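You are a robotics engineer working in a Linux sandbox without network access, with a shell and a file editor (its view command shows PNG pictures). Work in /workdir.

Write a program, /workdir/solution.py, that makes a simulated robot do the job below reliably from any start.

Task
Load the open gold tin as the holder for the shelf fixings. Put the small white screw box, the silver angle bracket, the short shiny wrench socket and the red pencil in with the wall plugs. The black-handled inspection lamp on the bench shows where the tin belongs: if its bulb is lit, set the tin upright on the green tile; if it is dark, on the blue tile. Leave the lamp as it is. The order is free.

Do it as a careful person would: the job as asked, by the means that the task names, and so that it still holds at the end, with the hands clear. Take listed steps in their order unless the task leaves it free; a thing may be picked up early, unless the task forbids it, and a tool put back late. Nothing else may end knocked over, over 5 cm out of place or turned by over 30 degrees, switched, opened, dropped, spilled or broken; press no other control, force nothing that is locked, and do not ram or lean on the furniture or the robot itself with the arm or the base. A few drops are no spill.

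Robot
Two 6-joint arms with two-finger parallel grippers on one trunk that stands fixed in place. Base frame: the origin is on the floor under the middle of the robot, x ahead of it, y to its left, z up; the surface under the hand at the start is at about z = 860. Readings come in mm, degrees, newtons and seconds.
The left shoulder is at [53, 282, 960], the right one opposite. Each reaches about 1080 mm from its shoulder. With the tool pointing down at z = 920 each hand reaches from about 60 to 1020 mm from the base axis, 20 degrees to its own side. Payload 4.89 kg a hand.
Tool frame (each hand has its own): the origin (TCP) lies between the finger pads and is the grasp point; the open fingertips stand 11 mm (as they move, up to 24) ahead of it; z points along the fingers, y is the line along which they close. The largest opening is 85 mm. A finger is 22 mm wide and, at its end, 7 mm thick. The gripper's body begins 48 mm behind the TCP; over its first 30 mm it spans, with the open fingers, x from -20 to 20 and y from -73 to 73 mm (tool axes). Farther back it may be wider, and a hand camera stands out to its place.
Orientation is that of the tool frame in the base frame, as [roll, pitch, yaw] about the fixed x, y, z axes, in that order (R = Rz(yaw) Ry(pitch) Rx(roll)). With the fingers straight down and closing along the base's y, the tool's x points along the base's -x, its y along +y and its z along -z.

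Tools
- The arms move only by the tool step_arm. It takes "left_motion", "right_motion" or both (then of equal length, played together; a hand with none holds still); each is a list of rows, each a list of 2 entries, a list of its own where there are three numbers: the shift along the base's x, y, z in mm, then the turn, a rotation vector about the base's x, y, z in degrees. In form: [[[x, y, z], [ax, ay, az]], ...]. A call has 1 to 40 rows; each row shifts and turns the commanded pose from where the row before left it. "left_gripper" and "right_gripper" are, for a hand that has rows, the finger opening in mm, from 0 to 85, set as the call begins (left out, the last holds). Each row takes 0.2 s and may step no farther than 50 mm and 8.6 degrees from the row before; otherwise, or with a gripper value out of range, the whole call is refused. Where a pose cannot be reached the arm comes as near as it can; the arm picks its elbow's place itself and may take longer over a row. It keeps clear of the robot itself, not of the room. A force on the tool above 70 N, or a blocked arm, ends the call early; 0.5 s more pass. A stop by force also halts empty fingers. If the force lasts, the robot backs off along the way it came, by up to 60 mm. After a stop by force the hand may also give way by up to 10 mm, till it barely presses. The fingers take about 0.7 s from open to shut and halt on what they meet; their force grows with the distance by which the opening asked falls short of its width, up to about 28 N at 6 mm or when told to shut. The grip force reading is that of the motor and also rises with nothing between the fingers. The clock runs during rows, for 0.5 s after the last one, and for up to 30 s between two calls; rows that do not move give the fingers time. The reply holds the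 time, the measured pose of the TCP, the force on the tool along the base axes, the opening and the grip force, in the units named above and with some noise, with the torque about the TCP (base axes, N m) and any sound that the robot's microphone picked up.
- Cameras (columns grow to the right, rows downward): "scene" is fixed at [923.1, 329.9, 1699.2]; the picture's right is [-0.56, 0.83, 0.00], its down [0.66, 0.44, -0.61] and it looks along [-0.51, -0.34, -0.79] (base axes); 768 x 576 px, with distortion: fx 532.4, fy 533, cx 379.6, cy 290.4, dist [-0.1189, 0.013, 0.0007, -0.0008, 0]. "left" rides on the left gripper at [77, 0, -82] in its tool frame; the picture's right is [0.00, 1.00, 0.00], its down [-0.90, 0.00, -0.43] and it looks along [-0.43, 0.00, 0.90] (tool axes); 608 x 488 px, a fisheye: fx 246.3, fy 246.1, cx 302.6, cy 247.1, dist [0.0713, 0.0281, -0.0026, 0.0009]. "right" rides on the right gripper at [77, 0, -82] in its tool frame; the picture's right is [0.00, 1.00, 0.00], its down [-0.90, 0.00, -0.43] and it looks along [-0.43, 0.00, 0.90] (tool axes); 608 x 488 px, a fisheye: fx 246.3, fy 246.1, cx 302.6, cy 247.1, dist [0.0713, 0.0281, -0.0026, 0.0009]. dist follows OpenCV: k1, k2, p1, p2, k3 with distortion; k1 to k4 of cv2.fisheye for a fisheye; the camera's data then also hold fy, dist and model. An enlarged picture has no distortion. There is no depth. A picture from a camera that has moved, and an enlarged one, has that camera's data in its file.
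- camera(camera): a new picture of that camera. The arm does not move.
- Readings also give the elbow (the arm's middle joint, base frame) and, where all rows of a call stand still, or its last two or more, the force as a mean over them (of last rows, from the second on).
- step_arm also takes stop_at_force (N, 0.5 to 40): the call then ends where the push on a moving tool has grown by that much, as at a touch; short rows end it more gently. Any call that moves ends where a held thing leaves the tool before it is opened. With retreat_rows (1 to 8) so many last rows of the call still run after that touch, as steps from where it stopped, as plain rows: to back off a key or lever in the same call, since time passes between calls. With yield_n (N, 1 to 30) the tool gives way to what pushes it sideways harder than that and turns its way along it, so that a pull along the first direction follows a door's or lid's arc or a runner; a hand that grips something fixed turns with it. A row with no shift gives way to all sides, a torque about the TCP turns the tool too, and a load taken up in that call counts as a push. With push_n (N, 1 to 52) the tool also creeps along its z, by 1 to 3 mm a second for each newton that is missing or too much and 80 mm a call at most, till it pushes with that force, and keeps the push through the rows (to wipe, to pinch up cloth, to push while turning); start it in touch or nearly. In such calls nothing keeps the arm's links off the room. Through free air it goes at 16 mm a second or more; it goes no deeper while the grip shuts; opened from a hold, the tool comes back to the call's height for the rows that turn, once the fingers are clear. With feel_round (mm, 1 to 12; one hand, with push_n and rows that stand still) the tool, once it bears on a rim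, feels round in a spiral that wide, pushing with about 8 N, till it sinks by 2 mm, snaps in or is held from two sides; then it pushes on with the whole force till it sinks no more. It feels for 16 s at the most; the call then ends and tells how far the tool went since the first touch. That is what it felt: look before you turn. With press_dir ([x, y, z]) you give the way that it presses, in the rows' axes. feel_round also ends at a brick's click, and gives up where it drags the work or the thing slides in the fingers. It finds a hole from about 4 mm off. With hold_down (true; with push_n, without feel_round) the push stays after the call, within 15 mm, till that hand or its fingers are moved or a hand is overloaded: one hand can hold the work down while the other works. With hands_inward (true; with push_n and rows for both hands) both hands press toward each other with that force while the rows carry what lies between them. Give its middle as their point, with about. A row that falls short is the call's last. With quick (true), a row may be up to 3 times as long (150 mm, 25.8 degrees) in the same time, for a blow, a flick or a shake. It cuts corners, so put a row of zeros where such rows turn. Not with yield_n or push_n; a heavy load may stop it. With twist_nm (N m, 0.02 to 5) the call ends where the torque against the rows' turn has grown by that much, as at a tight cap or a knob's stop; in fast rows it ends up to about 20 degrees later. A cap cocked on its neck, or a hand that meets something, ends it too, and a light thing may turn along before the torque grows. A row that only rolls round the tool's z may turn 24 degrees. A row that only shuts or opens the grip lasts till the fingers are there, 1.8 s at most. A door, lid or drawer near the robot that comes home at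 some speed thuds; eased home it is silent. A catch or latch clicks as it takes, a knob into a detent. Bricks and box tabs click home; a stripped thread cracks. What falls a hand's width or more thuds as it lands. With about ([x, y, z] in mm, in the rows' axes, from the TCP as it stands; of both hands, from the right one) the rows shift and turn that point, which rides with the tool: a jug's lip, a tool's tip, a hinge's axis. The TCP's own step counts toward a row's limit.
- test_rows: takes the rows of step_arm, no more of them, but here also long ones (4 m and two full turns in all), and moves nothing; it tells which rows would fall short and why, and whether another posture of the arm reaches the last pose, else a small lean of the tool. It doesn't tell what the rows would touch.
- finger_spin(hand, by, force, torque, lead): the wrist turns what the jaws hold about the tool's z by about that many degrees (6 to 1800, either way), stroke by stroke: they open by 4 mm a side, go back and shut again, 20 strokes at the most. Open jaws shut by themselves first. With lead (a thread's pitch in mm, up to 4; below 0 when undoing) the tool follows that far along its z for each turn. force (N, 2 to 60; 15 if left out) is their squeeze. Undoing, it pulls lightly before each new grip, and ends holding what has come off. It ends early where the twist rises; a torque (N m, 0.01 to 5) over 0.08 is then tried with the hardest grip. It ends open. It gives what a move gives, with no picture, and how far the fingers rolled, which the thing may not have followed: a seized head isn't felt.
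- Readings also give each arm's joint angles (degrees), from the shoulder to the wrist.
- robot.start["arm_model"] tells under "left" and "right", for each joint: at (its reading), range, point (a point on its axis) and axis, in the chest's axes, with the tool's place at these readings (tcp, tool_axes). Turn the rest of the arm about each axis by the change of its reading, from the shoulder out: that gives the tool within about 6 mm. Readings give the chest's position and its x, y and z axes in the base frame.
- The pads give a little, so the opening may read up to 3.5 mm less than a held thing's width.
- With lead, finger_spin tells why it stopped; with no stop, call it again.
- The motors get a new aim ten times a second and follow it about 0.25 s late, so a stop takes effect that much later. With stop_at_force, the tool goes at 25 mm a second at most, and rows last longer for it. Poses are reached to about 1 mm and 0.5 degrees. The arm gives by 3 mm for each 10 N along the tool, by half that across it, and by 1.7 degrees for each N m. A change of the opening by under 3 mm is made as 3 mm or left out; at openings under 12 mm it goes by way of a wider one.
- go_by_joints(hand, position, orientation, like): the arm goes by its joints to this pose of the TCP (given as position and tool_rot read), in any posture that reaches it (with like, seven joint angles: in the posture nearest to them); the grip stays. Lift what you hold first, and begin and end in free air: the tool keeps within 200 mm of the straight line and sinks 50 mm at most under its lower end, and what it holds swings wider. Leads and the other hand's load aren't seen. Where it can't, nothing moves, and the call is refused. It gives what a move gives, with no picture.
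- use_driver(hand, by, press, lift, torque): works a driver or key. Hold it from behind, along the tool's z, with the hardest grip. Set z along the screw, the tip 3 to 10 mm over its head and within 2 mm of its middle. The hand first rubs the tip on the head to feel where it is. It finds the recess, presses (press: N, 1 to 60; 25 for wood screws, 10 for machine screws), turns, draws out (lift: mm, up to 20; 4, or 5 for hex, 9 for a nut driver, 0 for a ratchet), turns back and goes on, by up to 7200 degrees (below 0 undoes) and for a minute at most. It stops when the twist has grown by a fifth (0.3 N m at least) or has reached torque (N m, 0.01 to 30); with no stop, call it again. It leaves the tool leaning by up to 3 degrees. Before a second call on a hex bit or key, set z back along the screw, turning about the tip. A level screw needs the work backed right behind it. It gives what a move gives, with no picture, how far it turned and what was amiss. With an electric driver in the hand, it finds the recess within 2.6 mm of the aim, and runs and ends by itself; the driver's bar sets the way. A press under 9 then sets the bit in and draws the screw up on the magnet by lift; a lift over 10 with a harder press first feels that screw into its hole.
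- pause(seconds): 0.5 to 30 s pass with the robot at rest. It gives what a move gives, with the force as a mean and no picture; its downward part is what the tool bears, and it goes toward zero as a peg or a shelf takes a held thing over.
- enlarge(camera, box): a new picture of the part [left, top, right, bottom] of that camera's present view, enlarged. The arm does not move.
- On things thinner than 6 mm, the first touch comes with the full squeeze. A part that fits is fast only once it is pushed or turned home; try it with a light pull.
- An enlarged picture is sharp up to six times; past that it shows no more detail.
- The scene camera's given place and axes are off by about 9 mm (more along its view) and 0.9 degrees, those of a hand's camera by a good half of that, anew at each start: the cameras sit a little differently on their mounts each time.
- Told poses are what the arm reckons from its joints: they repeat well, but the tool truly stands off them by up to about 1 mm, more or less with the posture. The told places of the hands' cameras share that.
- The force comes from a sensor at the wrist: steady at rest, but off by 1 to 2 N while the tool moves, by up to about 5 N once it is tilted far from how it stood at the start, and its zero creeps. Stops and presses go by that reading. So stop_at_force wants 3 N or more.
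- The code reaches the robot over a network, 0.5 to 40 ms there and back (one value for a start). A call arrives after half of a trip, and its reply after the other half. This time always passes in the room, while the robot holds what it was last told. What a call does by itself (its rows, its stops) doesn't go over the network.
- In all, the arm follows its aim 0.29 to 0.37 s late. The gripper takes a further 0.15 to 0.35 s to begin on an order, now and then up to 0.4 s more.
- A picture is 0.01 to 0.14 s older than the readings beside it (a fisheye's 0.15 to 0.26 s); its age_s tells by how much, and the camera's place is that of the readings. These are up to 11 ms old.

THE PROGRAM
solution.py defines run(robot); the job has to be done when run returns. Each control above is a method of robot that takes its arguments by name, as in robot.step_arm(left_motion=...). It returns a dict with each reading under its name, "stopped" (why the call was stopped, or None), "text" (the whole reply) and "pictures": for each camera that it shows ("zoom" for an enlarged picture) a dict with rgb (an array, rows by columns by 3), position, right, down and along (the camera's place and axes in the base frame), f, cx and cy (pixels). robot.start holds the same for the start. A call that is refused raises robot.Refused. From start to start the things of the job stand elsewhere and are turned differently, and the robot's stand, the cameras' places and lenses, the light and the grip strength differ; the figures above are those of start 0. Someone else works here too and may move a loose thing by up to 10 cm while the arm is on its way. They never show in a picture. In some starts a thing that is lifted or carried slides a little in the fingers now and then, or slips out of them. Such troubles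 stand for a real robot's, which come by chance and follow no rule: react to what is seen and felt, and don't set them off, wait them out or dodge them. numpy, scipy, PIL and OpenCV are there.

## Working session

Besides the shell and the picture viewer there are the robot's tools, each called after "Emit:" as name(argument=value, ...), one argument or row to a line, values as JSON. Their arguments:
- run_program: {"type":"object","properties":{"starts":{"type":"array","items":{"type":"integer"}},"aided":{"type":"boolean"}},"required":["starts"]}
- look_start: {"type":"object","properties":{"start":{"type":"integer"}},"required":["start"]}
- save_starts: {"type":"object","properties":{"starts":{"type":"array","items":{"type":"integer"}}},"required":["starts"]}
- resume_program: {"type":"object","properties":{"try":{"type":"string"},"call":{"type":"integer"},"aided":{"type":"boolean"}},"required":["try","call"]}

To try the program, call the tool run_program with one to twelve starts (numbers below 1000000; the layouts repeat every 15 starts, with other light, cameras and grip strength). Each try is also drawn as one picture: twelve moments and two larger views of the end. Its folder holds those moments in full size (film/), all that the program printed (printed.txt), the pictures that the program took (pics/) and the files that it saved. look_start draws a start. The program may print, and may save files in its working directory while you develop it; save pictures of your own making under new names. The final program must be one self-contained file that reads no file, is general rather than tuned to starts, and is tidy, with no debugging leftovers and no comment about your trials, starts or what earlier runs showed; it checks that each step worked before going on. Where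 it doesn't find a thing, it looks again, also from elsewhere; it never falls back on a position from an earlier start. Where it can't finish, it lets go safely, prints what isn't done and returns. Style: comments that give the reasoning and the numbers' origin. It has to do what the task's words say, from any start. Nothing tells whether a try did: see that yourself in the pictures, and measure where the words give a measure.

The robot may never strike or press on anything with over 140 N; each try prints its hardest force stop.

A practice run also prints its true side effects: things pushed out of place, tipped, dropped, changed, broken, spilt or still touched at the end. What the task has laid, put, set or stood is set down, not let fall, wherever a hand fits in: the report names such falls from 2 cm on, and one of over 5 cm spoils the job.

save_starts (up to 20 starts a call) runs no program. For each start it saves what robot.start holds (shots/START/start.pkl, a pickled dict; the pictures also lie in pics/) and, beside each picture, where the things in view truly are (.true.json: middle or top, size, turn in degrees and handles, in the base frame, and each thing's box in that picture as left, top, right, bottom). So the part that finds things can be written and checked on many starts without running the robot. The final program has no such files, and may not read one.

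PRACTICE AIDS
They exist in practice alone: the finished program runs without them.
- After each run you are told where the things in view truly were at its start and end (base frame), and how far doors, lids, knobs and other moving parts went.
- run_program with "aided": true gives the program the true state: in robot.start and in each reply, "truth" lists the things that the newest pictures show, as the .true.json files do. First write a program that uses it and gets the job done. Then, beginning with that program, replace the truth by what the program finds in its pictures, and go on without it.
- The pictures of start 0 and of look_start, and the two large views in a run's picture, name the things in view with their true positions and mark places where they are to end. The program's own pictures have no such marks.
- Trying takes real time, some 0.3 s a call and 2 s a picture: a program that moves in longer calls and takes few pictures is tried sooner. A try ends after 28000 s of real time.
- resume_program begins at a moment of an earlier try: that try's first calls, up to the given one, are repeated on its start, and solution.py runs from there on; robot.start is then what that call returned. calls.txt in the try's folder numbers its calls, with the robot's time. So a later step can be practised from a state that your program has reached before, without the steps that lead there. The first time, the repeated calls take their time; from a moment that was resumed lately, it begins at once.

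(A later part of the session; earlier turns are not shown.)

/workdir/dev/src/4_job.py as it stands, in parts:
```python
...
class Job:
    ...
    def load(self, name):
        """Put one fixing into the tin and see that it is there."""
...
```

```bash
cd /workdir/dev; cat src/3_plan.py
```

```text
# ---------------------------------------------------------------- room for the hand

ARM_BASE = {"left": 60 + 420j, "right": 60 - 420j}  # the first joints' axes, from arm_model


def tip_length(opening):
    """How far the fingertips stand ahead of the TCP: they swing on 57 mm links, from
    11 mm when wide open to 24 mm."""
    return min(24.0, np.sqrt(57 ** 2 - (opening / 2 - 5) ** 2) - 32)


def finger_sections(opening):
    """A finger from the tip up: height over the TCP, half its width, and its inner and
    outer face. Pad and body are as the task gives them, the knuckle as it measures."""
    tip, pad = -tip_length(opening), opening / 2
    return np.array([(tip, 11, pad, pad + 7), (tip + 6, 11, pad, pad + 14), (tip + 40, 11, pad, pad + 14),
                     (tip + 48, 12, pad, pad + 32), (48, 17, 0, max(52, pad + 34)), (78, 20, 0, 73)])


def hand_blocks(opening):
    """The fingers as convex blocks: x away from the camera, y along the closing, z up."""
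    sections = finger_sections(opening)
    return [np.array([[x, side * y, z] for z, half, *faces in pair for x in (-half, half) for y in faces])
            for side in (1, -1) for pair in zip(sections, sections[1:])]


def hand_points(opening):
    """Points on the outside of the hand, in the same frame."""
    sections = finger_sections(opening)
    points = []
    for z in np.concatenate([sections[:2, 0], np.arange(sections[2, 0], 79, 4)]):
        half, inner, outer = (np.interp(z, sections[:, 0], sections[:, k]) for k in (1, 2, 3))
        faces = (inner, outer) if z == sections[0, 0] else (outer,)
        points += [[x, side * y, z] for x in (-half, 0, half) for y in faces for side in (1, -1)]
    # The camera's housing, and the block opposite it.
    points += [[x, y, 76] for x in (-100, -70, 62) for y in (-18, 18)]
    return np.array(points)


def arm_bearing(hand, xy):
    """The direction of the arm's plane, which passes 134 mm beside the TCP."""
    offset = xy - ARM_BASE[hand]
    return bearing(offset) + np.sign(ARM_BASE[hand].imag) * np.degrees(np.arcsin(134 / np.maximum(abs(offset), 135)))


def wrist_allows(hand, xy, heading):
    """The last joint turns 175 degrees either way from the arm's plane."""
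    return abs(wrap(heading - arm_bearing(hand, xy))) < 160


def strain(hand, places):
    """How ill an arm is suited to work at all these places. With the hand at looking
    height it spans about 220 to 850 mm from its base."""
    return max(abs(abs(xy - ARM_BASE[hand]) - 520) for xy in places)


class Obstacle:
    """An area of the bench that is taken up to some height."""

    def __init__(self, grid, mask, top):
        outside, inside = (cv2.distanceTransform(m.astype(np.uint8), cv2.DIST_L2, 5) for m in (~mask, mask))
        self.grid, self.top = grid, top
        self.distance = np.clip(outside - inside, -999, 999) * grid.cell

    @classmethod
    def of(cls, pose, margin=0):
        grid = Grid(pose.xy + (2 * pose.shape.radius + 80) * rectangle(1, 1), 1)
        mask = grid.cover([flat(block) for block in pose.blocks()], margin)
        return cls(grid, mask, pose.lift + pose.shape.height + margin)


def clearance(obstacles, points, xy, heading, height):
    """The least level distance from the points to any obstacle, with their origin at each xy."""
    xy = np.asarray(xy)
    least = np.full(xy.shape, 40.0)
    for obstacle in obstacles:
        low = points[points[:, 2] + height < obstacle.top + 2]
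        if len(low):
            cell = obstacle.grid.index(xy[..., None] + unit(heading) * flat(low))
            least = np.minimum(least, obstacle.distance[cell].min(-1))
    return least


def clutter(view, known):
    """What a view from above shows besides the known things. Some of it has the colour
    of the bench, so sharp strong edges count too; shadows and grain are softer. Its
    height is not known: it is taken to reach the knuckles."""
    light, warm, yellow = tones(view.rgb)
    window = np.ones((1 + 2 * round(1.5 / view.cell),) * 2)
    mask = (warm < -0.03) | (warm > 0.42) | (yellow > 0.62)
    for tone, jump in ((light, 0.27), (yellow, 0.2)):
        mask |= cv2.morphologyEx(blur(tone, 1), cv2.MORPH_GRADIENT, window) > jump
    mask &= view.without(known).seen & (view.places().real > view.front + 4)
    mask = cv2.morphologyEx(mask.astype(np.uint8), cv2.MORPH_OPEN, np.ones((3, 3)))
    _, labels, stats, _ = cv2.connectedComponentsWithStats(mask)
    large = stats[:, cv2.CC_STAT_AREA] * view.cell ** 2 > 130  # mm2: more than a knot or a paint spot
    return Obstacle(view, (mask > 0) & large[labels], 36)


def power_tools(views):
    """Wide black patches are the batteries of tools that stand some 200 mm tall."""
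    grid = Grid(600 + rectangle(900, 1500), 4)
    black = share_of("black", views, grid.places()[..., None]) > 0.6
    wide = cv2.morphologyEx(black.astype(np.uint8), cv2.MORPH_OPEN, np.ones((11, 11)))
    return Obstacle(grid, cv2.dilate(wide, np.ones((9, 9))) > 0, 200)


def worth(room, enough):
    """What free room is worth: the first 3 mm, the error of a sighting, count most."""
    return np.minimum(room, enough) + 3 * np.minimum(room, 3)


@dataclass
class Grasp:
    xy: complex
    heading: float
    height: float  # of the TCP
    opening: float
    width: float
    pose: Pose     # of the thing


def grasps_of(pose, hand, gaps):
    """Each way for this hand to grip the thing, with its cost. A narrower gap between
    pad and thing leaves less for errors."""
    for hold, flip, gap in itertools.product(pose.shape.holds, (0, 180), gaps):
        xy, heading = pose.xy + unit(pose.yaw) * hold.at, pose.yaw + hold.heading + flip
        if wrist_allows(hand, xy, heading):
            grasp = Grasp(xy, heading, pose.lift + hold.tips + tip_length(hold.width),
                          max(hold.width + 2 * gap, 13), hold.width, pose)
            yield grasp, hold.cost + 25 / gap + abs(wrap(heading - arm_bearing(hand, xy))) / 200


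def repeats(grasp, failed):
    return sum(abs(grasp.xy - other.xy) < 12 and abs(wrap(grasp.heading - other.heading)) < 25 for other in failed)


def plan_grasp(pose, hand, solid, unknown, failed):
    """The grasp with the most room, unlike those that have failed."""
    options = []
    for grasp, cost in grasps_of(pose, hand, (12, 8, 5, 3)):
        where = hand_points(grasp.opening), grasp.xy, grasp.heading, grasp.height
        # Up to 22 mm from the fingers, unknown things may still meet the knuckles.
        value = 2 * worth(clearance(solid, *where), 10) + 0.8 * worth(clearance([unknown], *where), 22)
        options.append((value - cost - 12 * repeats(grasp, failed), grasp))
    return max(options, key=lambda option: option[0])[1]


def plan_draw(pose, views, solid):
    """A shift of 45 mm, more across a long thing than along it, toward bare bench."""
    shifts = 45 * unit(pose.yaw + np.array([60, 90, 120, -60, -90, -120]))
    bare = share_of("wood", views, (pose.xy + shifts)[:, None] + unit(pose.yaw) * lattice(70, 5))
    room = clearance(solid, pose.shape.points, pose.xy + shifts, pose.yaw, pose.lift)
    return shifts[np.argmax(100 * bare + worth(room, 40))]


def plan_tin_grasp(tin, goal, hand, contents, solid, failed):
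    """Where to pinch the tin's wall: clear of its contents and, for the least torque,
    near the screw box, which is half of the load."""
    inside = [Obstacle.of(pose, 3) for pose in contents.values()]
    load = contents.get("screw box", tin).xy
    options = []
    for grasp, cost in grasps_of(tin, hand, (9, 6)):
        points = hand_points(grasp.opening)
        room = min(clearance(inside + solid, points, grasp.xy, grasp.heading, grasp.height),
                   clearance(solid, points, grasp.xy + goal - tin.xy, grasp.heading, grasp.height))
        # From the wall that faces the tile, the camera sees the tile during the carry.
        facing = np.cos(np.radians(bearing(goal - tin.xy) - bearing(grasp.xy - tin.xy)))
        if wrist_allows(hand, grasp.xy + goal - tin.xy, grasp.heading):
            value = worth(room, 6) + 3 * facing - abs(grasp.xy - load) / 15
            options.append((value - cost - 12 * repeats(grasp, failed), grasp))
    return max(options, key=lambda option: option[0])[1]


def plan_place(held, hand, heading_now, opening, tin, contents, view, failed):
    """The place and heading of the TCP that set a held thing into the tin. `held` is
    its pose in the hand's frame, `opening` that of the fingers as they let go, `view`
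    the last look into the tin, `failed` the places where it came to rest too high."""
    grid = Grid(tin.xy + rectangle(400, 400), 1)
    floor = grid.cover([tin.xy + unit(tin.yaw) * tin_outline(TIN_HALF - TIN_SHEET)])
    wall = [Obstacle(grid, ~floor, tin.lift + TIN_HEIGHT)]
    others = [Obstacle.of(pose, 2) for pose in contents.values()]
    thing = held.placed(held.shape.points)
    points = np.concatenate([thing, hand_points(opening)])
    sole = flat(thing[thing[:, 2] < held.lift + 14])
    height = tin.lift + TIN_SHEET - held.lift
    # A thing too wide to stand between the wall plugs comes to rest on them.
    small = held.shape.radius < 32
    height += 0 if small else 6
    middles = tin.xy + unit(tin.yaw) * lattice(66, 3)
    options = []
    for heading in tin.yaw - held.yaw + np.arange(0, 360, 15):
        xy = middles - unit(heading) * held.xy
        value = (1.5 * worth(clearance(wall, points, xy, heading, height) - 2, 6 if held.shape.radius < 50 else 20)
                 + worth(clearance(others, points, xy, heading, height), 5)
                 - abs(wrap(heading - heading_now)) / 120
                 - 1000 * ~wrist_allows(hand, xy, heading)
                 - 15 * sum(ramp(abs(middles - place), 35, 15) for place in failed))
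        if held.shape.radius < 50:  # keep to the side, to leave room for the rest
            value += abs(middles - tin.xy) / 20
        if small:  # it joins the other small part; on a wall plug it would topple
            value -= sum(abs(middles - pose.xy) for pose in contents.values() if pose.shape.radius < 32) / 12
            plugs = share_of("red", [view], xy[:, None] + unit(heading) * sole, tin.lift + 8)
            value -= 10 * ramp(plugs, 0, 0.06) + 10 * plugs
        options.append((value.max(), xy[value.argmax()], heading))
    return max(options, key=lambda option: option[0])[1:]
```

```bash
cd /workdir/dev; sed -n 1,330p src/4_job.py
```

```text
# ---------------------------------------------------------------- the arms

LOOK_HEIGHT = 185    # of the TCP, to look and to travel: the fingers pass over all in the work area
CAMERA_BEHIND = 77   # the camera's distance from the tool's axis, from the task
PARKED = {"left": 400 + 480j, "right": 400 - 480j}  # before its own shoulder, out of the other's way
PARK_HEIGHT = 290
STILL = [[0, 0, 0], [0, 0, 0]]


class Setback(Exception):
    """A step did not work, and may be tried again."""


class Slipped(Setback):
    """The held thing left the fingers."""


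class Missing(Setback):
    """A thing was not found, though it was sought everywhere."""


class Arm:
    """One arm. Its heading is the way from its camera to its fingers, seen from above."""

    def __init__(self, robot, side):
        self.robot, self.side = robot, side
        self.mount = np.zeros(6)
        self.holding = None  # the grasp by which it took what it holds
        self.read(robot.start)

    def read(self, reply):
        position = np.array(reply[self.side + "_position"])
        self.xy, self.height = flat(position), position[2] - BENCH
        self.frame = (Rotation.from_euler("xyz", reply[self.side + "_tool_rot"], degrees=True)
                      * Rotation.from_euler("y", 180, degrees=True))
        self.heading, self.tilt, _ = self.frame.as_euler("ZYX", degrees=True)
        self.width = reply[self.side + "_width"]

    def step(self, rows, opening=None, **options):
        """Play rows; true if the call was stopped early."""
        if opening is not None:
            options[self.side + "_gripper"] = float(min(opening, 85))
        reply = self.robot.step_arm(**{self.side + "_motion": rows}, **options)
        self.read(reply)
        # Empty fingers shut to 0; the thinnest thing held is 2.5 mm.
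        if self.holding and (self.width < 1 or "left the tool" in (reply["stopped"] or "")):
            self.holding = None
            raise Slipped("it slipped out of the fingers")
        return bool(reply["stopped"])

    def rows_to(self, xy, height, heading, tilt, pace):
        """A straight line, turning the way round that the last joint allows."""
        start, end = (arm_bearing(self.side, place) + wrap(angle - arm_bearing(self.side, place))
                      for place, angle in ((self.xy, self.heading), (xy, heading)))
        shift = spatial(xy - self.xy, height - self.height)
        count = 1 + int(max(np.linalg.norm(shift) / pace, np.hypot(end - start, tilt - self.tilt) / 7.5))
        angles = np.linspace([start, self.tilt], [end, tilt], count + 1)[1:]
        frames = [self.frame, *Rotation.from_euler("ZY", angles, degrees=True)]
        return [[(shift / count).tolist(), (after * before.inv()).as_rotvec(degrees=True).tolist()]
                for before, after in zip(frames, frames[1:])]

    def move(self, xy, height, heading=None, tilt=0, opening=None, touch=None):
        """Go there. With `touch` (N) the move is slow and ends at that force, which is
        told by returning true; otherwise not arriving is a setback."""
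        heading = self.heading if heading is None else heading
        pace = 10 if touch else 28 if self.holding else 45  # mm a row
        # Two still rows let the arm, which lags by a third of a second, settle for a picture.
        rows = self.rows_to(xy, height, heading, tilt, pace) + [STILL] * 2
        options = {"stop_at_force": touch} if touch else {}
        stopped = any(self.step(rows[i:i + 40], opening, **options) for i in range(0, len(rows), 40))
        if stopped and touch:
            return True
        if np.hypot(abs(self.xy - xy), self.height - height) > 6 or abs(wrap(self.heading - heading)) > 4:
            raise Setback(f"the {self.side} arm could not get there")
        return False

    def grip(self, grasp):
        """Shut the fingers; true if they hold something of the expected width."""
        self.step([STILL], opening=0)
        # The box may lie with its 52 mm side across the fingers; the pads give by up to 3.5.
        if max(0.85 * grasp.width - 3.5, 1) < self.width < grasp.width + 6:
            self.holding = grasp
            return True
        self.release(grasp.opening)
        return False

    def release(self, opening):
        self.holding = None
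        self.step([STILL], opening=opening)

    def put_back(self):
        """Set what is held down where it was taken from, which is known to be free."""
        if self.holding:
            grasp = self.holding
            with contextlib.suppress(Setback):
                self.rise(grasp.height + 110 if abs(self.xy - grasp.xy) > 10 else 0)
                self.move(grasp.xy, self.height, grasp.heading)
            with contextlib.suppress(Setback):
                if self.holding:
                    self.move(self.xy, grasp.height - 1, touch=8)
            self.release(grasp.opening)

    def rise(self, height=LOOK_HEIGHT):
        if self.height < height - 10:
            self.step(self.rows_to(self.xy, height, self.heading, 0, 30))

    def park(self):
        if abs(self.xy - PARKED[self.side]) > 20:
            self.rise()
            self.move(PARKED[self.side], PARK_HEIGHT, 0)

    def within_reach(self, xy):
        """The nearest place at which this arm can hold its hand at looking height."""
        offset = xy - ARM_BASE[self.side]
        return ARM_BASE[self.side] + offset / abs(offset) * np.clip(abs(offset), 260, 840)

    def blocks(self):
        return [self.frame.apply(block) + spatial(self.xy, self.height) for block in hand_blocks(self.width)]

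    def camera(self):
        return Camera(self.robot.camera(camera=self.side)["pictures"][self.side], self.mount)

    def enlarged(self, camera, points):
        """An enlarged picture of these points; `camera` is a picture from the present pose."""
        pixels = camera.project(points)
        low = np.clip(pixels.min(0), 0, camera.size - 61)
        high = np.clip(pixels.max(0), low + 60, camera.size - 1)
        reply = self.robot.enlarge(camera=self.side, box=[int(value) for value in (*low, *high)])
        return Camera(reply["pictures"]["zoom"], self.mount)


# ---------------------------------------------------------------- the job

# The pencil needs the tin's whole diagonal, so it goes first. The box nearly reaches the
# rim and would be in the hand's way, so it goes last.
FIXINGS = ("pencil", "bracket", "socket", "screw box")
TILES = ("green tile", "blue tile")

# Place, height and heading of each survey picture. Together they cover what the arms can
# reach of the bench; the two turned ones of each hand are needed for the calibration.
SURVEY = {
    "left": ((690 + 180j, 270, 0), (420 + 200j, 270, 0), (500 + 200j, 220, 80), (500 + 50j, 220, -80)),
    "right": ((570 - 230j, 300, 0), (380 - 250j, 270, 0), (430 - 300j, 220, -80), (430 - 130j, 220, 80))}

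TRIES = 10     # for each step
LIKELY = 0.35  # a score from afar that is worth a close look
SURE = 0.45    # from close by the right thing scores 0.55 to 0.95, and others about 0.3 at most


class Job:
    def __init__(self, robot):
        self.robot = robot
        self.arms = {side: Arm(robot, side) for side in ("left", "right")}
        self.front = 0        # x of the bench's front edge
        self.overview = []    # the views of the last survey
        self.backdrop = []    # those of the first, without the things of the job
        self.tall = []        # obstacles that reach the hand's body
        self.known = {}       # last seen poses of what stands on the bench
        self.contents = {}    # poses of what has been put into the tin
        self.lifted = {}      # where things were last held
        self.upset = set()    # things that may lie any way up
        self.tin_view = None  # the last look into the tin
        self.last_check = ()  # the same, with an empty hand, and the tin's pose in it
        self.failed = []      # grasps that did not work
        self.tile = None      # name of the tile that the lamp asks for
        self.delivered = False

    # ---- looking

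    def take(self, side):
        """Give the bench to one arm."""
        for arm in self.arms.values():
            if arm.side != side:
                arm.park()
        return self.arms[side]

    def arm_for(self, *places):
        return self.take(min(self.arms, key=lambda side: strain(side, places)))

    def view(self, arm):
        return View(arm.camera(), arm.blocks(), self.front)

    def tour(self, side, offset=0):
        arm = self.take(side)
        arm.rise()
        views = []
        for xy, height, heading in SURVEY[side]:
            arm.move(xy + offset, height, heading, opening=85)
            views.append(self.view(arm))
        return views

    def first_survey(self):
        first = {side: View(Camera(self.robot.start["pictures"][side], arm.mount), arm.blocks(), 0)
                 for side, arm in self.arms.items() if side in self.robot.start.get("pictures", {})}
        views = []
        for side, arm in self.arms.items():
            tour = self.tour(side)
            arm.mount = calibrate(tour + [first[side]] if side in first else tour)
            views += [View(Camera(view.camera.picture, arm.mount), view.hand, 0) for view in tour]
        self.front = bench_front(views)
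        self.overview = [View(view.camera, view.hand, self.front) for view in views]
        # Large things first: what they hide must not count against the small ones.
        for name in ("tin", "lamp", *TILES, "screw box", "pencil", "bracket", "socket"):
            for pose in self.sightings(name, self.overview)[:1]:
                self.known[name] = pose
        self.backdrop = [view.without(self.known.values(), 8) for view in self.overview]
        self.tall = [power_tools(self.overview)]

    def survey_again(self, offset):
        self.overview = self.tour("left", offset) + self.tour("right", offset)

    def others(self, name, names=None):
        return [pose for key, pose in self.known.items() if key != name and (names is None or key in names)]

    def sightings(self, name, views, centre=550, span=550, least=LIKELY):
        """Poses of a thing in these views, within `span` of `centre`: the best first, and
        only one for each place."""
        views = [view.without(self.others(name, ("tin", "lamp"))) for view in views]
        tiles = self.others(name, TILES) if name not in TILES else []
        poses = []
        for shape in SHAPES[name] if name in self.upset else SHAPES[name][:1]:
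            spots = centre + lattice(span, 1.5 * shape.slack)
            depth = 750 if name == "lamp" else 580  # the bench's depth; its back is full of tools
            spots = spots[(spots.real > self.front - 10) & (spots.real < self.front + depth)]
            if name in self.lifted and shape.colour == "steel":  # it is not what stood there before
                spots = spots[share_of("other", self.backdrop, spots[:, None] + 8 * circle(6), 8) < 0.55]
            poses += search(shape, views, spots, keep=6 if shape.colour == "steel" else 3)
        for i, pose in enumerate(poses):
            if any(abs(spatial((pose.xy - tile.xy) / unit(tile.yaw), 0)).max() < 75 for tile in tiles):
                poses[i] = pose = refine(replace(pose, lift=TILE_HEIGHT), views, 4)
            if pose.shape.colour == "steel":
                pose.score -= 0.7 * max(0, crowding(pose, views, tiles) - 0.1)
        best = []
        for pose in sorted(poses, key=lambda pose: -pose.score):
            if pose.score > least and all(abs(pose.xy - other.xy) > 45 for other in best):
                best.append(pose)
        return best

    def look_over(self, arm, xy):
        """A view with the camera over this place."""
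        arm.rise()
        arm.move(arm.within_reach(xy + CAMERA_BEHIND), LOOK_HEIGHT, 0, opening=85)
        return self.view(arm)

    def look_closely(self, name, xy, goal=None, span=170):
        """Seek a thing around xy from above; it may have been moved by 100 mm, or have
        bounced. Gives (arm, pose, view), with the arm that is best placed to take it on
        to `goal`, or None."""
        steel = SHAPES[name][0].colour == "steel"
        arm = self.arm_for(xy, xy if goal is None else goal)
        # From straight above, the upright leg of the bracket would hardly show.
        view = self.look_over(arm, xy - 45 * steel)
        poses = self.sightings(name, [view], xy, span, 0.25)[:3]
        if poses and abs(poses[0].xy - xy) < 60:
            pose = poses.pop(0)
            if name in FIXINGS:
                surroundings = spatial(pose.xy + (0.6 * pose.shape.radius + 55) * circle(12), 15)
                view = View(arm.enlarged(view.camera, surroundings), arm.blocks(), self.front)
                pose = next(iter(self.sightings(name, [view], pose.xy, 40)), None)
            # The two steel parts fit each other's outlines fairly well, but their own better.
            rivals = {"bracket", "socket"} - {name, *self.contents} if steel else ()
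            if pose and pose.score > SURE and not any(
                    self.sightings(rival, [view], pose.xy, 20, pose.score) for rival in rivals):
                self.remember(name, pose)
                return arm, pose, view
        for pose in poses if span > 40 else ():
            found = pose.score > LIKELY and self.look_closely(name, pose.xy, goal, 40)
            if found:
                return found
        return None

    def places_to_seek(self, name):
        """Where the thing was last; then where two new surveys, from other places, suggest."""
        if name in self.known or name in self.lifted:
            yield self.known[name].xy if name in self.known else self.lifted[name]
        self.upset.add(name)
        for offset in (30 - 40j, -50 + 60j):
            self.survey_again(offset)
            for pose in self.sightings("tin", self.overview, least=SURE)[:1]:
                self.remember("tin", pose)
            for pose in self.sightings(name, self.overview, least=0.3)[:3]:
                yield pose.xy

    def find(self, name, goal=None):
        for xy in self.places_to_seek(name):
            found = self.look_closely(name, xy, goal)
            if found:
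                return found
        raise Missing(f"the {name} is not to be seen")

    def remember(self, name, pose):
        before = self.known.get(name)
        if name == "tin" and before:
            turn = wrap(pose.yaw - before.yaw, 90)
            self.contents = {key: thing.carried(before.xy, pose.xy, turn, pose.lift - before.lift)
                             for key, thing in self.contents.items()}
        self.known[name] = pose

    def read_lamp(self):
        """Look at the bulb from the side until two views agree. The hand is tilted and
        opened, so that it does not hide the bulb."""
        verdicts = []
        for count, heading in enumerate((0, 15, -15, 8, -8)):
            if count > len(verdicts):
                self.survey_again(4j * heading)
            for lamp in self.sightings("lamp", self.overview)[:2]:
                stand = lamp.xy - 280 * unit(heading)
                arm = self.arm_for(stand)
                arm.move(arm.within_reach(stand), PARK_HEIGHT, heading, tilt=-35, opening=85)
                around = spatial(lamp.xy + 110 * circle(8)[:, None], np.array([90, 280])).reshape(-1, 3)
                lit = bulb_is_lit(arm.enlarged(arm.camera(), around), lamp.xy)
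                if lit in verdicts:
                    self.known["lamp"] = lamp
                    self.tile = "green tile" if lit else "blue tile"
                    print(f"The lamp is {'lit' if lit else 'dark'}: the tin belongs on the {self.tile}.")
                    return
                if lit is not None:
                    verdicts.append(lit)
                    break
        raise Missing("the lamp is not to be seen")

    def look_into_tin(self):
        """Find the tin; tell where something new lies in it, if anything does."""
        _, tin, self.tin_view = self.find("tin")
        before, self.last_check = self.last_check, (self.tin_view, tin)
        return newcomer(*before, *self.last_check) if before else None

    def find_tile(self):
        """Find the tile. If the tin is on it, its corners show only from outside."""
        tile, tin = self.known.get(self.tile), self.known["tin"]
```

```bash
cd /workdir/dev; sed -n 331,800p src/4_job.py
```

```text
        if tile and abs(tile.xy - tin.xy) < 170:
            arm = self.arm_for(tile.xy)
            views = [self.look_over(arm, tin.xy + 110 * side) for side in unit(tile.yaw + 45) * circle(4)]
            tin = self.find("tin")[1]
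            tile = covered_tile(tile, [view.without([tin], 0) for view in views])
            if tile:
                self.known[self.tile] = tile
                return tile
        return self.find(self.tile, tin.xy)[1]

    # ---- handling

    def solids(self, name):
        return self.tall + [Obstacle.of(pose) for pose in self.others(name)]

    def failed_on(self, pose):
        """The grasps that have failed since the thing has lain like this."""
        return [grasp for grasp in self.failed if grasp.pose.shift_from(pose) < 8]

    def reach_down(self, arm, name, grasp):
        """Lower the open fingers around a thing, looking once more from just above it."""
        pose = grasp.pose
        found_twice = bool(self.failed_on(pose))
        self.failed.append(grasp)  # until it has worked
        above = max(pose.lift + pose.shape.height + 40, 115)
        arm.move(grasp.xy, max(above, 150), grasp.heading, opening=max(grasp.opening, 50))
        if arm.move(grasp.xy, above, grasp.heading, touch=8):
            raise Setback("something is in the hand's way")
        view = self.view(arm).without(self.others(name, ("tin",)))
        now = refine(pose, [view], 3)
        if now.score < 0.2 or not found_twice and (now.score < 0.3 or now.shift_from(pose) > 5):
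            raise Setback("it is not where it was")
        arm.step([STILL], opening=grasp.opening)
        if arm.move(grasp.xy, grasp.height, grasp.heading, touch=6):
            if arm.height > grasp.height + 9:
                raise Setback("the fingers met something on the way down")
            arm.move(arm.xy, arm.height + 0.5)
        if not arm.grip(grasp):
            raise Setback("the fingers did not close on it")
        self.failed.pop()

    def draw_out(self, arm, name):
        """Draw the pencil away from what leaves the knuckles no room. Both fingertips press
        on its back, so that the hand is at its narrowest and the pencil cannot swivel."""
        pose = self.known[name]
        shift = plan_draw(pose, self.overview, self.solids(name))
        heading = min(pose.yaw + 90, pose.yaw - 90, key=lambda angle: abs(wrap(angle - arm_bearing(arm.side, pose.xy))))
        start = pose.xy + 6 * shift / abs(shift)  # a finger is 8 mm wider than the pencil
        arm.move(start, 150, heading, opening=50)
        on_top = pose.lift + pose.shape.height + tip_length(50)
        if arm.move(start, on_top - 5, touch=4) and arm.height < on_top + 4:
            arm.step([STILL] * 4 + arm.rows_to(arm.xy + shift, arm.height, arm.heading, 0, 5), push_n=7)

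    def put_in(self, arm, held):
        """Carry a fixing over the tin, lower it until it rests, and let go. `held` is its
        pose in the hand's frame; its pose in the tin is returned."""
        opening = max(arm.width + 8, 13)
        # High enough to clear the rim even if it has slid down to the fingertips.
        over = self.known["tin"].lift + TIN_HEIGHT + 8 + tip_length(arm.width) + max(held.shape.height, 20)
        arm.move(arm.xy, over)
        perches = []  # place and hand height wherever it came to rest too high
        for _ in range(7):
            tin = self.known["tin"]
            xy, heading = plan_place(held, arm.side, arm.heading, opening, tin, self.contents, self.tin_view,
                                     [place for place, _ in perches])
            arm.move(xy, over, heading)
            view, thing = self.view(arm), held.carried(0, arm.xy, arm.heading, arm.height)
            seen = self.sightings("tin", [view.without([thing])], tin.xy, 150)
            if not seen:
                self.tin_view = None
                raise Setback("the tin is not where it was")
            self.remember("tin", seen[0])
            # Steel mirrors the tin and cannot be measured here, but it is small and has room.
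            slide = 0 if held.shape.colour == "steel" else slide_in_hand(thing, view, heading)
            if seen[0].shift_from(tin) > 6 or abs(slide) > 5:
                self.tin_view, held = view.without([thing]), replace(held, xy=held.xy + slide)
                continue
            on_floor = tin.lift + TIN_SHEET - held.lift
            arm.move(xy + (seen[0].xy - tin.xy) / 2, on_floor - 1, heading, touch=4)
            # Wall plugs with the pencil on them are 18 mm high. Any higher, it is perched,
            # unless it rested just as high elsewhere: then it has slid down in the fingers.
            rest = arm.height - on_floor
            if rest < 22 or rest < 48 and any(abs(height - arm.height) < 12 for _, height in perches):
                arm.release(opening)
                return held.carried(0, arm.xy, arm.heading, arm.height)
            perches.append((thing.xy, arm.height))
            arm.move(arm.xy, over)
        raise Setback("no free place was found in the tin")

    def load(self, name):
        """Put one fixing into the tin and see that it is there."""
        if not self.tin_view:
            self.look_into_tin()
        arm, pose, view = self.find(name, self.known["tin"].xy)
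        if name == "pencil" and self.failed_on(pose):
            self.draw_out(arm, name)
            arm, pose, view = self.find(name, self.known["tin"].xy)
        grasp = plan_grasp(pose, arm.side, self.solids(name), clutter(view, self.known.values()), self.failed_on(pose))
        self.reach_down(arm, name, grasp)
        del self.known[name]
        self.lifted[name] = pose.xy
        self.upset.add(name)
        try:
            laid = self.put_in(arm, pose.carried(grasp.xy, 0, -grasp.heading, -arm.height))
        except Slipped as slip:
            print(f"{name}: {slip}.")
            laid = None
        left_at = self.lifted[name] = arm.xy
        was_at = self.known["tin"].xy
        # The hand goes on for up to 80 mm after a slip.
        new = self.look_into_tin() if abs(left_at - was_at) < TIN_HALF + 90 else None
        if new is None:
            raise Setback("it is not in the tin")
        tin = self.known["tin"]
        # A tin that was moved or knocked looks different even without it: see that it is not beside it.
        if (not laid or abs(tin.xy - was_at) > 10) and self.look_closely(name, left_at, tin.xy):
            raise Setback("it is beside the tin")
        self.contents[name] = laid if laid and abs(laid.xy - new) < 30 else replace(laid or pose, xy=new, lift=tin.lift + 13)

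    def carry_tin(self, arm, grasp, tin, tile):
        """Carry the pinched tin over the tile and lower it until the tile bears it."""
        # It can slide 30 mm down the fingers before it falls, and must still clear the tile.
        height = grasp.height - tin.lift + 45
        arm.move(grasp.xy, height)
        way = tile.xy - tin.xy
        if abs(way) > 170:  # a last look at the tile before the tin hides it
            arm.move(grasp.xy + way * (1 - 170 / abs(way)), height)
            view = self.view(arm).without([tin.carried(grasp.xy, arm.xy, 0, rise) for rise in (10, 45)])
            seen = covered_tile(tile, [view])
            if seen and abs(seen.xy - tile.xy) > 12:
                tile = self.known[self.tile] = seen
        arm.move(grasp.xy + tile.xy - tin.xy, height)
        # The loaded tin weighs 5.5 N: with 8 N more on the hand it stands flat.
        arm.move(arm.xy, grasp.height - tin.lift - 1, touch=8)
        arm.release(grasp.opening)

    def deliver(self):
        """Set the tin on the middle of the tile and see that it is there."""
        if not self.tin_view:
            self.look_into_tin()
        tile = self.find_tile()
        arm, tin, _ = self.find("tin", tile.xy)
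        grasp = plan_tin_grasp(tin, tile.xy, arm.side, self.contents, self.solids("tin"), self.failed_on(tin))
        self.tin_view = None
        self.reach_down(arm, "tin", grasp)
        try:
            self.carry_tin(arm, grasp, tin, tile)
        finally:
            self.remember("tin", tin.carried(grasp.xy, arm.xy, 0))
        tile = self.find_tile()
        off = abs(tile.xy - self.known["tin"].xy)
        if off > 15:
            raise Setback(f"it stands {off:.0f} mm off the middle of the tile")
        self.delivered = True

    # ---- the whole job

    def let_go(self):
        for arm in self.arms.values():
            arm.put_back()
            arm.rise()

    def attempt(self, name, step, *arguments):
        """Try a step until it works. Each try starts with a fresh look."""
        for _ in range(TRIES):
            try:
                return step(*arguments)
            except (Setback, self.robot.Refused) as setback:
                print(f"{name}: {setback}.")
                self.let_go()
                if isinstance(setback, Missing):
                    return

    def left_to_do(self):
        left = [f"the {name} is not in the tin" for name in FIXINGS if name not in self.contents]
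        return left + ([] if self.delivered else [f"the tin is not on the {self.tile or 'right tile'}"])

    def do(self):
        self.first_survey()
        self.attempt("lamp", self.read_lamp)
        # What lay too close to the tin to be gripped is free once the tin has gone.
        for _ in range(2):
            for name in FIXINGS:
                if name not in self.contents:
                    self.attempt(name, self.load, name)
            if self.tile and not self.delivered:
                self.attempt("tin", self.deliver)


def run(robot):
    job = Job(robot)
    try:
        job.do()
    except (Setback, robot.Refused) as setback:
        print(f"Stopped: {setback}.")
    finally:
        job.let_go()
        for arm in job.arms.values():
            with contextlib.suppress(Setback):
                arm.park()
        left = job.left_to_do()
        print("Not done: " + "; ".join(left) + "." if left else f"Done: the loaded tin stands on the {job.tile}.")
```

```bash
cd /workdir/dev; cat logger.py; cat lg.py; cat t16.py; cat drop.py; ls ../runs
```

```text
# ======== development logging (not part of the final program)
import os as _os, pickle as _pk, sys as _sys, time as _time, traceback as _tb
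_T = {}
_LOG = []
_NAMES = {"box": "screw box"}
def _fmt(v):
    if isinstance(v, Pose):
        n = [k for k in SHAPES if v.shape in SHAPES[k]]; n = n[0] if n else "pencil"; t = _T.get(n)
        e = "" if not t else " E%.1f/%.0f/t%d" % (abs(v.xy - complex(*t["centre"][:2])), wrap(v.yaw - t["yaw"], v.shape.period), t["tilt"])
        return "<%s%s %.0f,%.0f y%.0f l%.0f s%.2f%s>" % (n, v.shape.tipped if any(v.shape.tipped) else "", v.xy.real, v.xy.imag, v.yaw, v.lift, v.score, e)
    if isinstance(v, Grasp): return "G(%.0f,%.0f h%.0f z%.0f o%.0f)" % (v.xy.real, v.xy.imag, wrap(v.heading), v.height, v.opening)
    if isinstance(v, list) and v and isinstance(v[0], Pose): v = [p for i, p in enumerate(v) if all(p.shift_from(q) > 6 for q in v[:i])]
    if isinstance(v, (list, tuple)): return "[" + " ".join(_fmt(x) for x in v[:3]) + "]"
    if isinstance(v, complex) or getattr(v, "dtype", None) == complex and v.ndim == 0: return "%.0f,%.0f" % (v.real, v.imag)
    if isinstance(v, float): return "%.1f" % v
    if isinstance(v, np.ndarray): return str(v.round(2)) if v.size < 8 else "arr"
    if isinstance(v, Arm): return v.side
    if isinstance(v, (str, int, bool, type(None), np.bool_)): return str(v)
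    return "."
class _Proxy:
    def __init__(s, r):
        s.r = r; s.start = r.start; s.Refused = r.Refused; s.last = r.start; s.n = 0; s.truth(r.start); s.job = None; s.hook = None
    def truth(s, r):
        for t in r.get("truth", []):
            n = t["name"].split()[-1]; n = _NAMES.get(n, n)
            if t["name"] == "wall tile": n = "green tile" if t["centre"][1] < 150 else "blue tile"
            if n in SHAPES: _T[n] = t
    def step_arm(s, **k):
        if s.hook: k = s.hook(s, k) or k
        old = dict(_T); r = s.last = s.r.step_arm(**k); s.n += 1; s.truth(r)
        h = "left" if "left_motion" in k else "right"; p = np.array(r[h + "_position"])
        mv = ["%s%s y%.0f t%d" % (n[:6], (np.array(t["centre"]) - (p if r[h + "_grasp_force"] > 5 else 0)).round().astype(int).tolist(), t["yaw"], t["tilt"]) for n, t in _T.items() if n in old and np.abs(np.subtract(old[n]["centre"], t["centre"])).max() > 2]
        if any(m.startswith("tin") for m in mv): mv = [m for m in mv if m.startswith(("tin", "green", "blue"))]
        st = r["stopped"] or ""; st = "TOUCH" if "as was asked" in st else "LEFT" if "left the tool" in st else st
        print("    #%d %.0fs %s %.1f,%.1f z%.1f h%.0f F%s w%.1f g%.0f %s %s %s" % (s.n, r["t"], h[0], p[0], p[1], p[2] - 860, wrap(r[h + "_tool_rot"][2] - 180), r[h + "_ft_force"], r[h + "_width"], r[h + "_grasp_force"], st, r.get("heard", ""), " ".join(mv)))
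        return r
    def pic(s, r, c):
        s.n += 1; s.truth(r); p = dict(list(r["pictures"].values())[0]); p["rgb"] = cv2.imencode(".png", p["rgb"])[1]
        _LOG.append((s.n, c, p, dict(_T), {k: v for k, v in s.last.items() if k not in ("pictures", "truth", "text")}, s.job.arms[c].mount if s.job and c != "scene" else None, s.job.front if s.job else 0))
        print("    #%d pic %s" % (s.n, list(r["pictures"])[0])); return r
    def camera(s, **k): return s.pic(s.r.camera(**k), k["camera"])
    def enlarge(s, **k): return s.pic(s.r.enlarge(**k), k["camera"])
    def __getattr__(s, n):
        def call(**k):
            s.n += 1; return getattr(s.r, n)(**k)
        return call
def _trace(f, skip=0):
    def g(*a, **k):
        t = _time.process_time(); r = f(*a, **k)
        print("  %s(%s) -> %s %.0fs" % (f.__name__, _fmt(a[skip]) if len(a) > skip else "", _fmt(r), _time.process_time() - t)); return r
    return g
for _n in ("calibrate", "bench_front", "bulb_is_lit", "plan_grasp", "plan_place", "plan_tin_grasp", "newcomer", "plan_draw", "covered_tile", "slide_in_hand"):
    if _n in globals(): globals()[_n] = _trace(globals()[_n])
for _n in ("sightings", "still_there", "tile_now"):
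    if hasattr(Job, _n): setattr(Job, _n, _trace(getattr(Job, _n), 1))
_refine = refine
def refine(*a, **k):
    r = _refine(*a, **k)
    if _sys._getframe(1).f_code.co_name not in ("search", "sightings", "<listcomp>", "<genexpr>", "pose_in_hand", "tile_now", "settled"): print("  refine in", _sys._getframe(1).f_code.co_name, _fmt(r), "shift %.1f" % r.shift_from(a[0]))
    return r
_run, _init = run, Job.__init__
def _init2(self, robot):
    _init(self, robot); robot.job = self
Job.__init__ = _init2
def _before(proxy): pass
def run(robot):
    out = _sys.stdout; _sys.stdout = open("out.txt", "w", buffering=1)
    try:
        p = _Proxy(robot); _before(p); _run(p)
    except Exception: print(_tb.format_exc())
    finally:
        _pk.dump(_LOG, open("log.pkl", "wb")); _sys.stdout = out
        print("".join(l for l in open("out.txt") if not l.startswith("  "))[-700:])
import pickle, cv2, numpy as np, sys, glob
from core import *
def load(run):
    L={}
    for n,c,p,T,st,mount,front in pickle.load(open(f'/workdir/runs/{run}/log.pkl','rb')):
        p=dict(p); p['png']=p['rgb']; L[n]=dict(n=n,cam=c,pic=p,T=T,st=st,mount=mount,front=front)
    return L
def pic(l):
    p=dict(l['pic']); p['rgb']=cv2.imdecode(p['png'],1); return p
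class _R: pass
def arm(l):
    r=_R(); r.start=l['st']; a=Arm(r,l['cam']); a.mount=l['mount']; return a
def view(l):
    return View(Camera(pic(l),l['mount']),arm(l).blocks(),l['front'])
def tpose(l,name):
    t=l['T'][name]; s=SHAPES[name][0]
    return Pose(s,complex(*t['centre'][:2]),t['yaw'],t['centre'][2]-860-s.height/2)
def draw(l,poses=(),img=None,col=(0,255,0)):
    p=pic(l); c=Camera(p,l['mount']); im=p['rgb'].copy() if img is None else img
    for q in poses:
        for u in c.project(q.placed(q.shape.points)): cv2.circle(im,(int(round(u[0])),int(round(u[1]))),1,col,-1)
    return im
def sheet(ims,out,cols=3,scale=1):
    ims=[cv2.resize(i,(608,488)) if i.shape[:2]!=(488,608) else i for i in ims]
    while len(ims)%cols: ims.append(ims[0]*0)
    m=np.vstack([np.hstack(ims[i:i+cols]) for i in range(0,len(ims),cols)])
    cv2.imwrite(out,cv2.resize(m,None,fx=scale,fy=scale,interpolation=cv2.INTER_AREA)[...,::-1])
if __name__=='__main__':
    L=load(sys.argv[1]); ims=[]
    for n in sys.argv[4:]:
        im=pic(L[int(n)])['rgb'].copy(); cv2.putText(im,n,(5,25),0,0.8,(0,255,255),2); ims.append(im)
    sheet(ims,'m0.png',int(sys.argv[2]),float(sys.argv[3]))
from lg import *
import re
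ims=[]
for r in sys.argv[1:]:
    r=r.split('/')[-1]; t=open(f'/workdir/runs/{r}/out.txt').read(); L=load(r)
    ms=[m for m in re.finditer(r'sightings\(tin\).*\n  covered_tile',t)]
    if not ms: continue
    ns=[int(n) for n in re.findall(r'#(\d+) pic',t[:ms[0].start()])[-5:]]
    name='blue tile' if 'blue tile.' in t else 'green tile'
    tin=tpose(L[ns[-1]],'tin'); tile=tpose(L[ns[-1]],name)
    n0=int(re.findall(r'#(\d+) pic \w+\n  sightings\('+name,t)[0]); v=view(L[n0]); T=tones(v.rgb)
    def at(xy,s=30): c=v.index(xy+lattice(s,3)); return '%5.2f %5.2f'%tuple(np.median(k[c]) for k in T[1:])
    w=(v.colour('wood')>200)&v.seen
    V=[view(L[n]).without([tin],0) for n in ns[:4]]
    P=Grid(tile.xy+rectangle(260,260),1).places()[...,None]
    g=share_of(name.split()[0],V,P,7); wd=share_of('wood',V,P,7)
    lamp=tpose(L[ns[-1]],'lamp').xy
    print(r[4:].ljust(8),'tile',at(tile.xy),'vinyl',at(lamp-204-180j),'wood %.2f %.2f'%tuple(np.median(k[w]) for k in T[1:]),'green area %.0f'%g[abs(P[...,0]-tile.xy)<108].sum(),'turn %.0f'%wrap(tin.yaw-tile.yaw,90))
    if r in('010_start5','010_start8'):
        im=(np.dstack([wd,g,g*0])*255).astype(np.uint8); ims.append(im)
        for u in V[:2]:
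            c=u.index(u.cast(P[...,0],7)); im=u.rgb[c].copy(); im[~u.seen[c]]//=2; ims.append(im)
sheet(ims,'m0.png',3,0.7)

# induce one drop of each fixing on its way to the tin, with a tilted hand
import random as _rnd
_move = Arm.move; _dropped = {}
_FRACTION = (0.0, 0.45); _TIMES = 1
def _move2(self, xy, height, heading=None, tilt=0, opening=None, touch=None):
    f = _sys._getframe(1)
    if self.holding and f.f_code.co_name == "put_in" and not touch and abs(xy - self.xy) > 60:
        name = f.f_back.f_locals["name"]
        if _dropped.get(name, 0) < _TIMES:
            _dropped[name] = _dropped.get(name, 0) + 1
            _move(self, self.xy + (xy - self.xy) * _rnd.uniform(*_FRACTION), height, None, tilt=-_rnd.uniform(5, 35) if name != "pencil" else 0)
            h, self.holding = self.holding, None
            self.step([STILL], opening=85); self.holding = h; self.step([STILL], opening=0)
    return _move(self, xy, height, heading, tilt, opening, touch)
Arm.move = _move2
003_start0
004_start0
004_start1
004_start3
005_start2
005_start4
005_start5
005_start7
005_start8
005_start9
006_start0
007_start3
007_start4
007_start7
007_start9
008_start7
009_start1
009_start13
009_start6
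010_start10
010_start11
010_start12
010_start14
010_start2
010_start5
010_start8
```

```bash
cd /workdir/dev; python3 t16.py ../runs/006* ../runs/007* ../runs/008* ../runs/009* ../runs/010*; grep -n "tile" ../runs/010_start2/out.txt | cut -c1-220 | head -30
```

```text
start3   tile -0.16  0.18 vinyl  0.08  0.10 wood 0.19 0.37 green area 388 turn 6
start4   tile -0.11  0.21 vinyl  0.16  0.22 wood 0.24 0.41 green area 1377 turn 35
start7   tile -0.15  0.21 vinyl  0.08  0.11 wood 0.20 0.39 green area 517 turn -11
start9   tile -0.18  0.18 vinyl  0.07  0.12 wood 0.18 0.38 green area 672 turn 15
start7   tile -0.15  0.21 vinyl  0.08  0.11 wood 0.20 0.39 green area 585 turn -13
start1   tile -0.23 -0.10 vinyl  0.11  0.23 wood 0.22 0.42 green area 491 turn 12
start13  tile -0.18  0.19 vinyl  0.07  0.10 wood 0.19 0.39 green area 1239 turn 27
start6   tile -0.14  0.18 vinyl  0.08  0.09 wood 0.21 0.37 green area 1583 turn -42
start10  tile -0.19  0.17 vinyl  0.13  0.27 wood 0.17 0.37 green area 1651 turn -41
start11  tile -0.16  0.18 vinyl  0.07  0.08 wood 0.20 0.37 green area 1106 turn -24
start12  tile -0.16  0.22 vinyl  0.08  0.14 wood 0.21 0.43 green area 350 turn 1
start14  tile -0.17  0.21 vinyl  0.08  0.11 wood 0.20 0.37 green area 1289 turn 28
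start5   tile -0.18  0.22 vinyl  0.07  0.11 wood 0.18 0.38 green area 381 turn 5
start8   tile -0.23  0.17 vinyl  0.01  0.07 wood 0.13 0.34 green area 1096 turn -22
24:  sightings(green tile) -> [<green tile 311,-298 y13 l0 s0.98 E1.5/0/t0>] 0s
25:  sightings(blue tile) -> [<blue tile 340,377 y0 l0 s0.69 E3.4/0/t0>] 0s
40:The lamp is lit: the tin belongs on the green tile.
156:  sightings(green tile) -> [<green tile 309,-298 y13 l0 s0.96 E1.5/0/t0>] 0s
171:  covered_tile(<green tile 309,-298 y13 l0 s0.96 E1.5/0/t0>) -> <green tile 113,-258 y13 l0 s0.96 E200.4/0/t0> 0s
245:Not done: the tin is not on the green tile.
```

```bash
cd /workdir; ls shots | head -50; python3 - <<'E'
import json,glob
for s in range(15):
    d=json.load(open(glob.glob(f'shots/{s}/pics/*scene*.true.json')[0]))
    L=d if isinstance(d,list) else d.get('things',d)
    print(s,[(t['name'][:9],[round(x) for x in t['centre'][:2]],round(t['yaw'])) for t in L if any(k in t['name'] for k in('tile','tin','socket'))])
E
```

```text
0
1
10
1001
10010
11
111111
12
123456
13
14
15
16
17
18
19
2
2002
222223
3
3003
333335
4
4004
444447
5
5005
555559
6
6006
666661
7
7007
777773
8
8008
888885
9
9009
999997
0 [('toffee ti', [535, 27], 174), ('20 mm wre', [411, 120], -110), ('wall tile', [394, -288], 137), ('wall tile', [440, 380], -180)]
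1 [('toffee ti', [489, 57], 13), ('20 mm wre', [347, 130], 76), ('wall tile', [559, -173], -177)]
2 [('toffee ti', [420, 10], 180), ('20 mm wre', [285, 155], 39), ('wall tile', [310, -297], -77)]
3 [('toffee ti', [394, 31], -166), ('20 mm wre', [386, 247], -28), ('wall tile', [461, -320], 8), ('small vin', [666, -420], -176)]
4 [('toffee ti', [473, 51], 37), ('20 mm wre', [343, 215], 53), ('wall tile', [427, -200], 3), ('wall tile', [440, 430], -180)]
5 [('toffee ti', [322, -78], 93), ('20 mm wre', [381, 86], -159), ('wall tile', [490, -270], 180), ('small vin', [616, -470], -176), ('small vin', [618, -470], -178), ('small vin', [620, -470], 180)]
6 [('toffee ti', [452, 102], -180), ('20 mm wre', [319, 159], -150), ('wall tile', [426, -143], -47), ('wall tile', [440, 430], 180)]
7 [('toffee ti', [330, 105], -103), ('20 mm wre', [332, 295], 81), ('wall tile', [454, -172], 179), ('wall tile', [390, 430], 180)]
8 [('toffee ti', [532, -14], 67), ('20 mm wre', [353, -19], 67), ('wall tile', [540, -220], 180), ('wall tile', [440, 380], 180)]
9 [('toffee ti', [427, 28], 81), ('20 mm wre', [524, 165], -127), ('wall tile', [394, -292], 157)]
10 [('toffee ti', [481, 15], -12), ('20 mm wre', [458, 226], -19), ('wall tile', [331, -278], -61)]
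11 [('toffee ti', [450, 65], -18), ('20 mm wre', [275, 335], 134), ('wall tile', [400, -165], -173), ('wall tile', [390, 430], 180)]
12 [('toffee ti', [486, -79], -2), ('20 mm wre', [289, 77], -96), ('wall tile', [355, -339], -2), ('small vin', [616, -420], -176), ('small vin', [618, -420], -178), ('small vin', [620, -420], 180)]
13 [('toffee ti', [547, -11], -2), ('20 mm wre', [551, 272], 148), ('wall tile', [377, -324], -119), ('wall tile', [440, 380], -180)]
14 [('toffee ti', [403, -48], 118), ('20 mm wre', [280, 109], -113), ('wall tile', [490, -270], 180), ('small vin', [616, -470], -176), ('small vin', [618, -470], -178), ('small vin', [620, -470], 180)]
```

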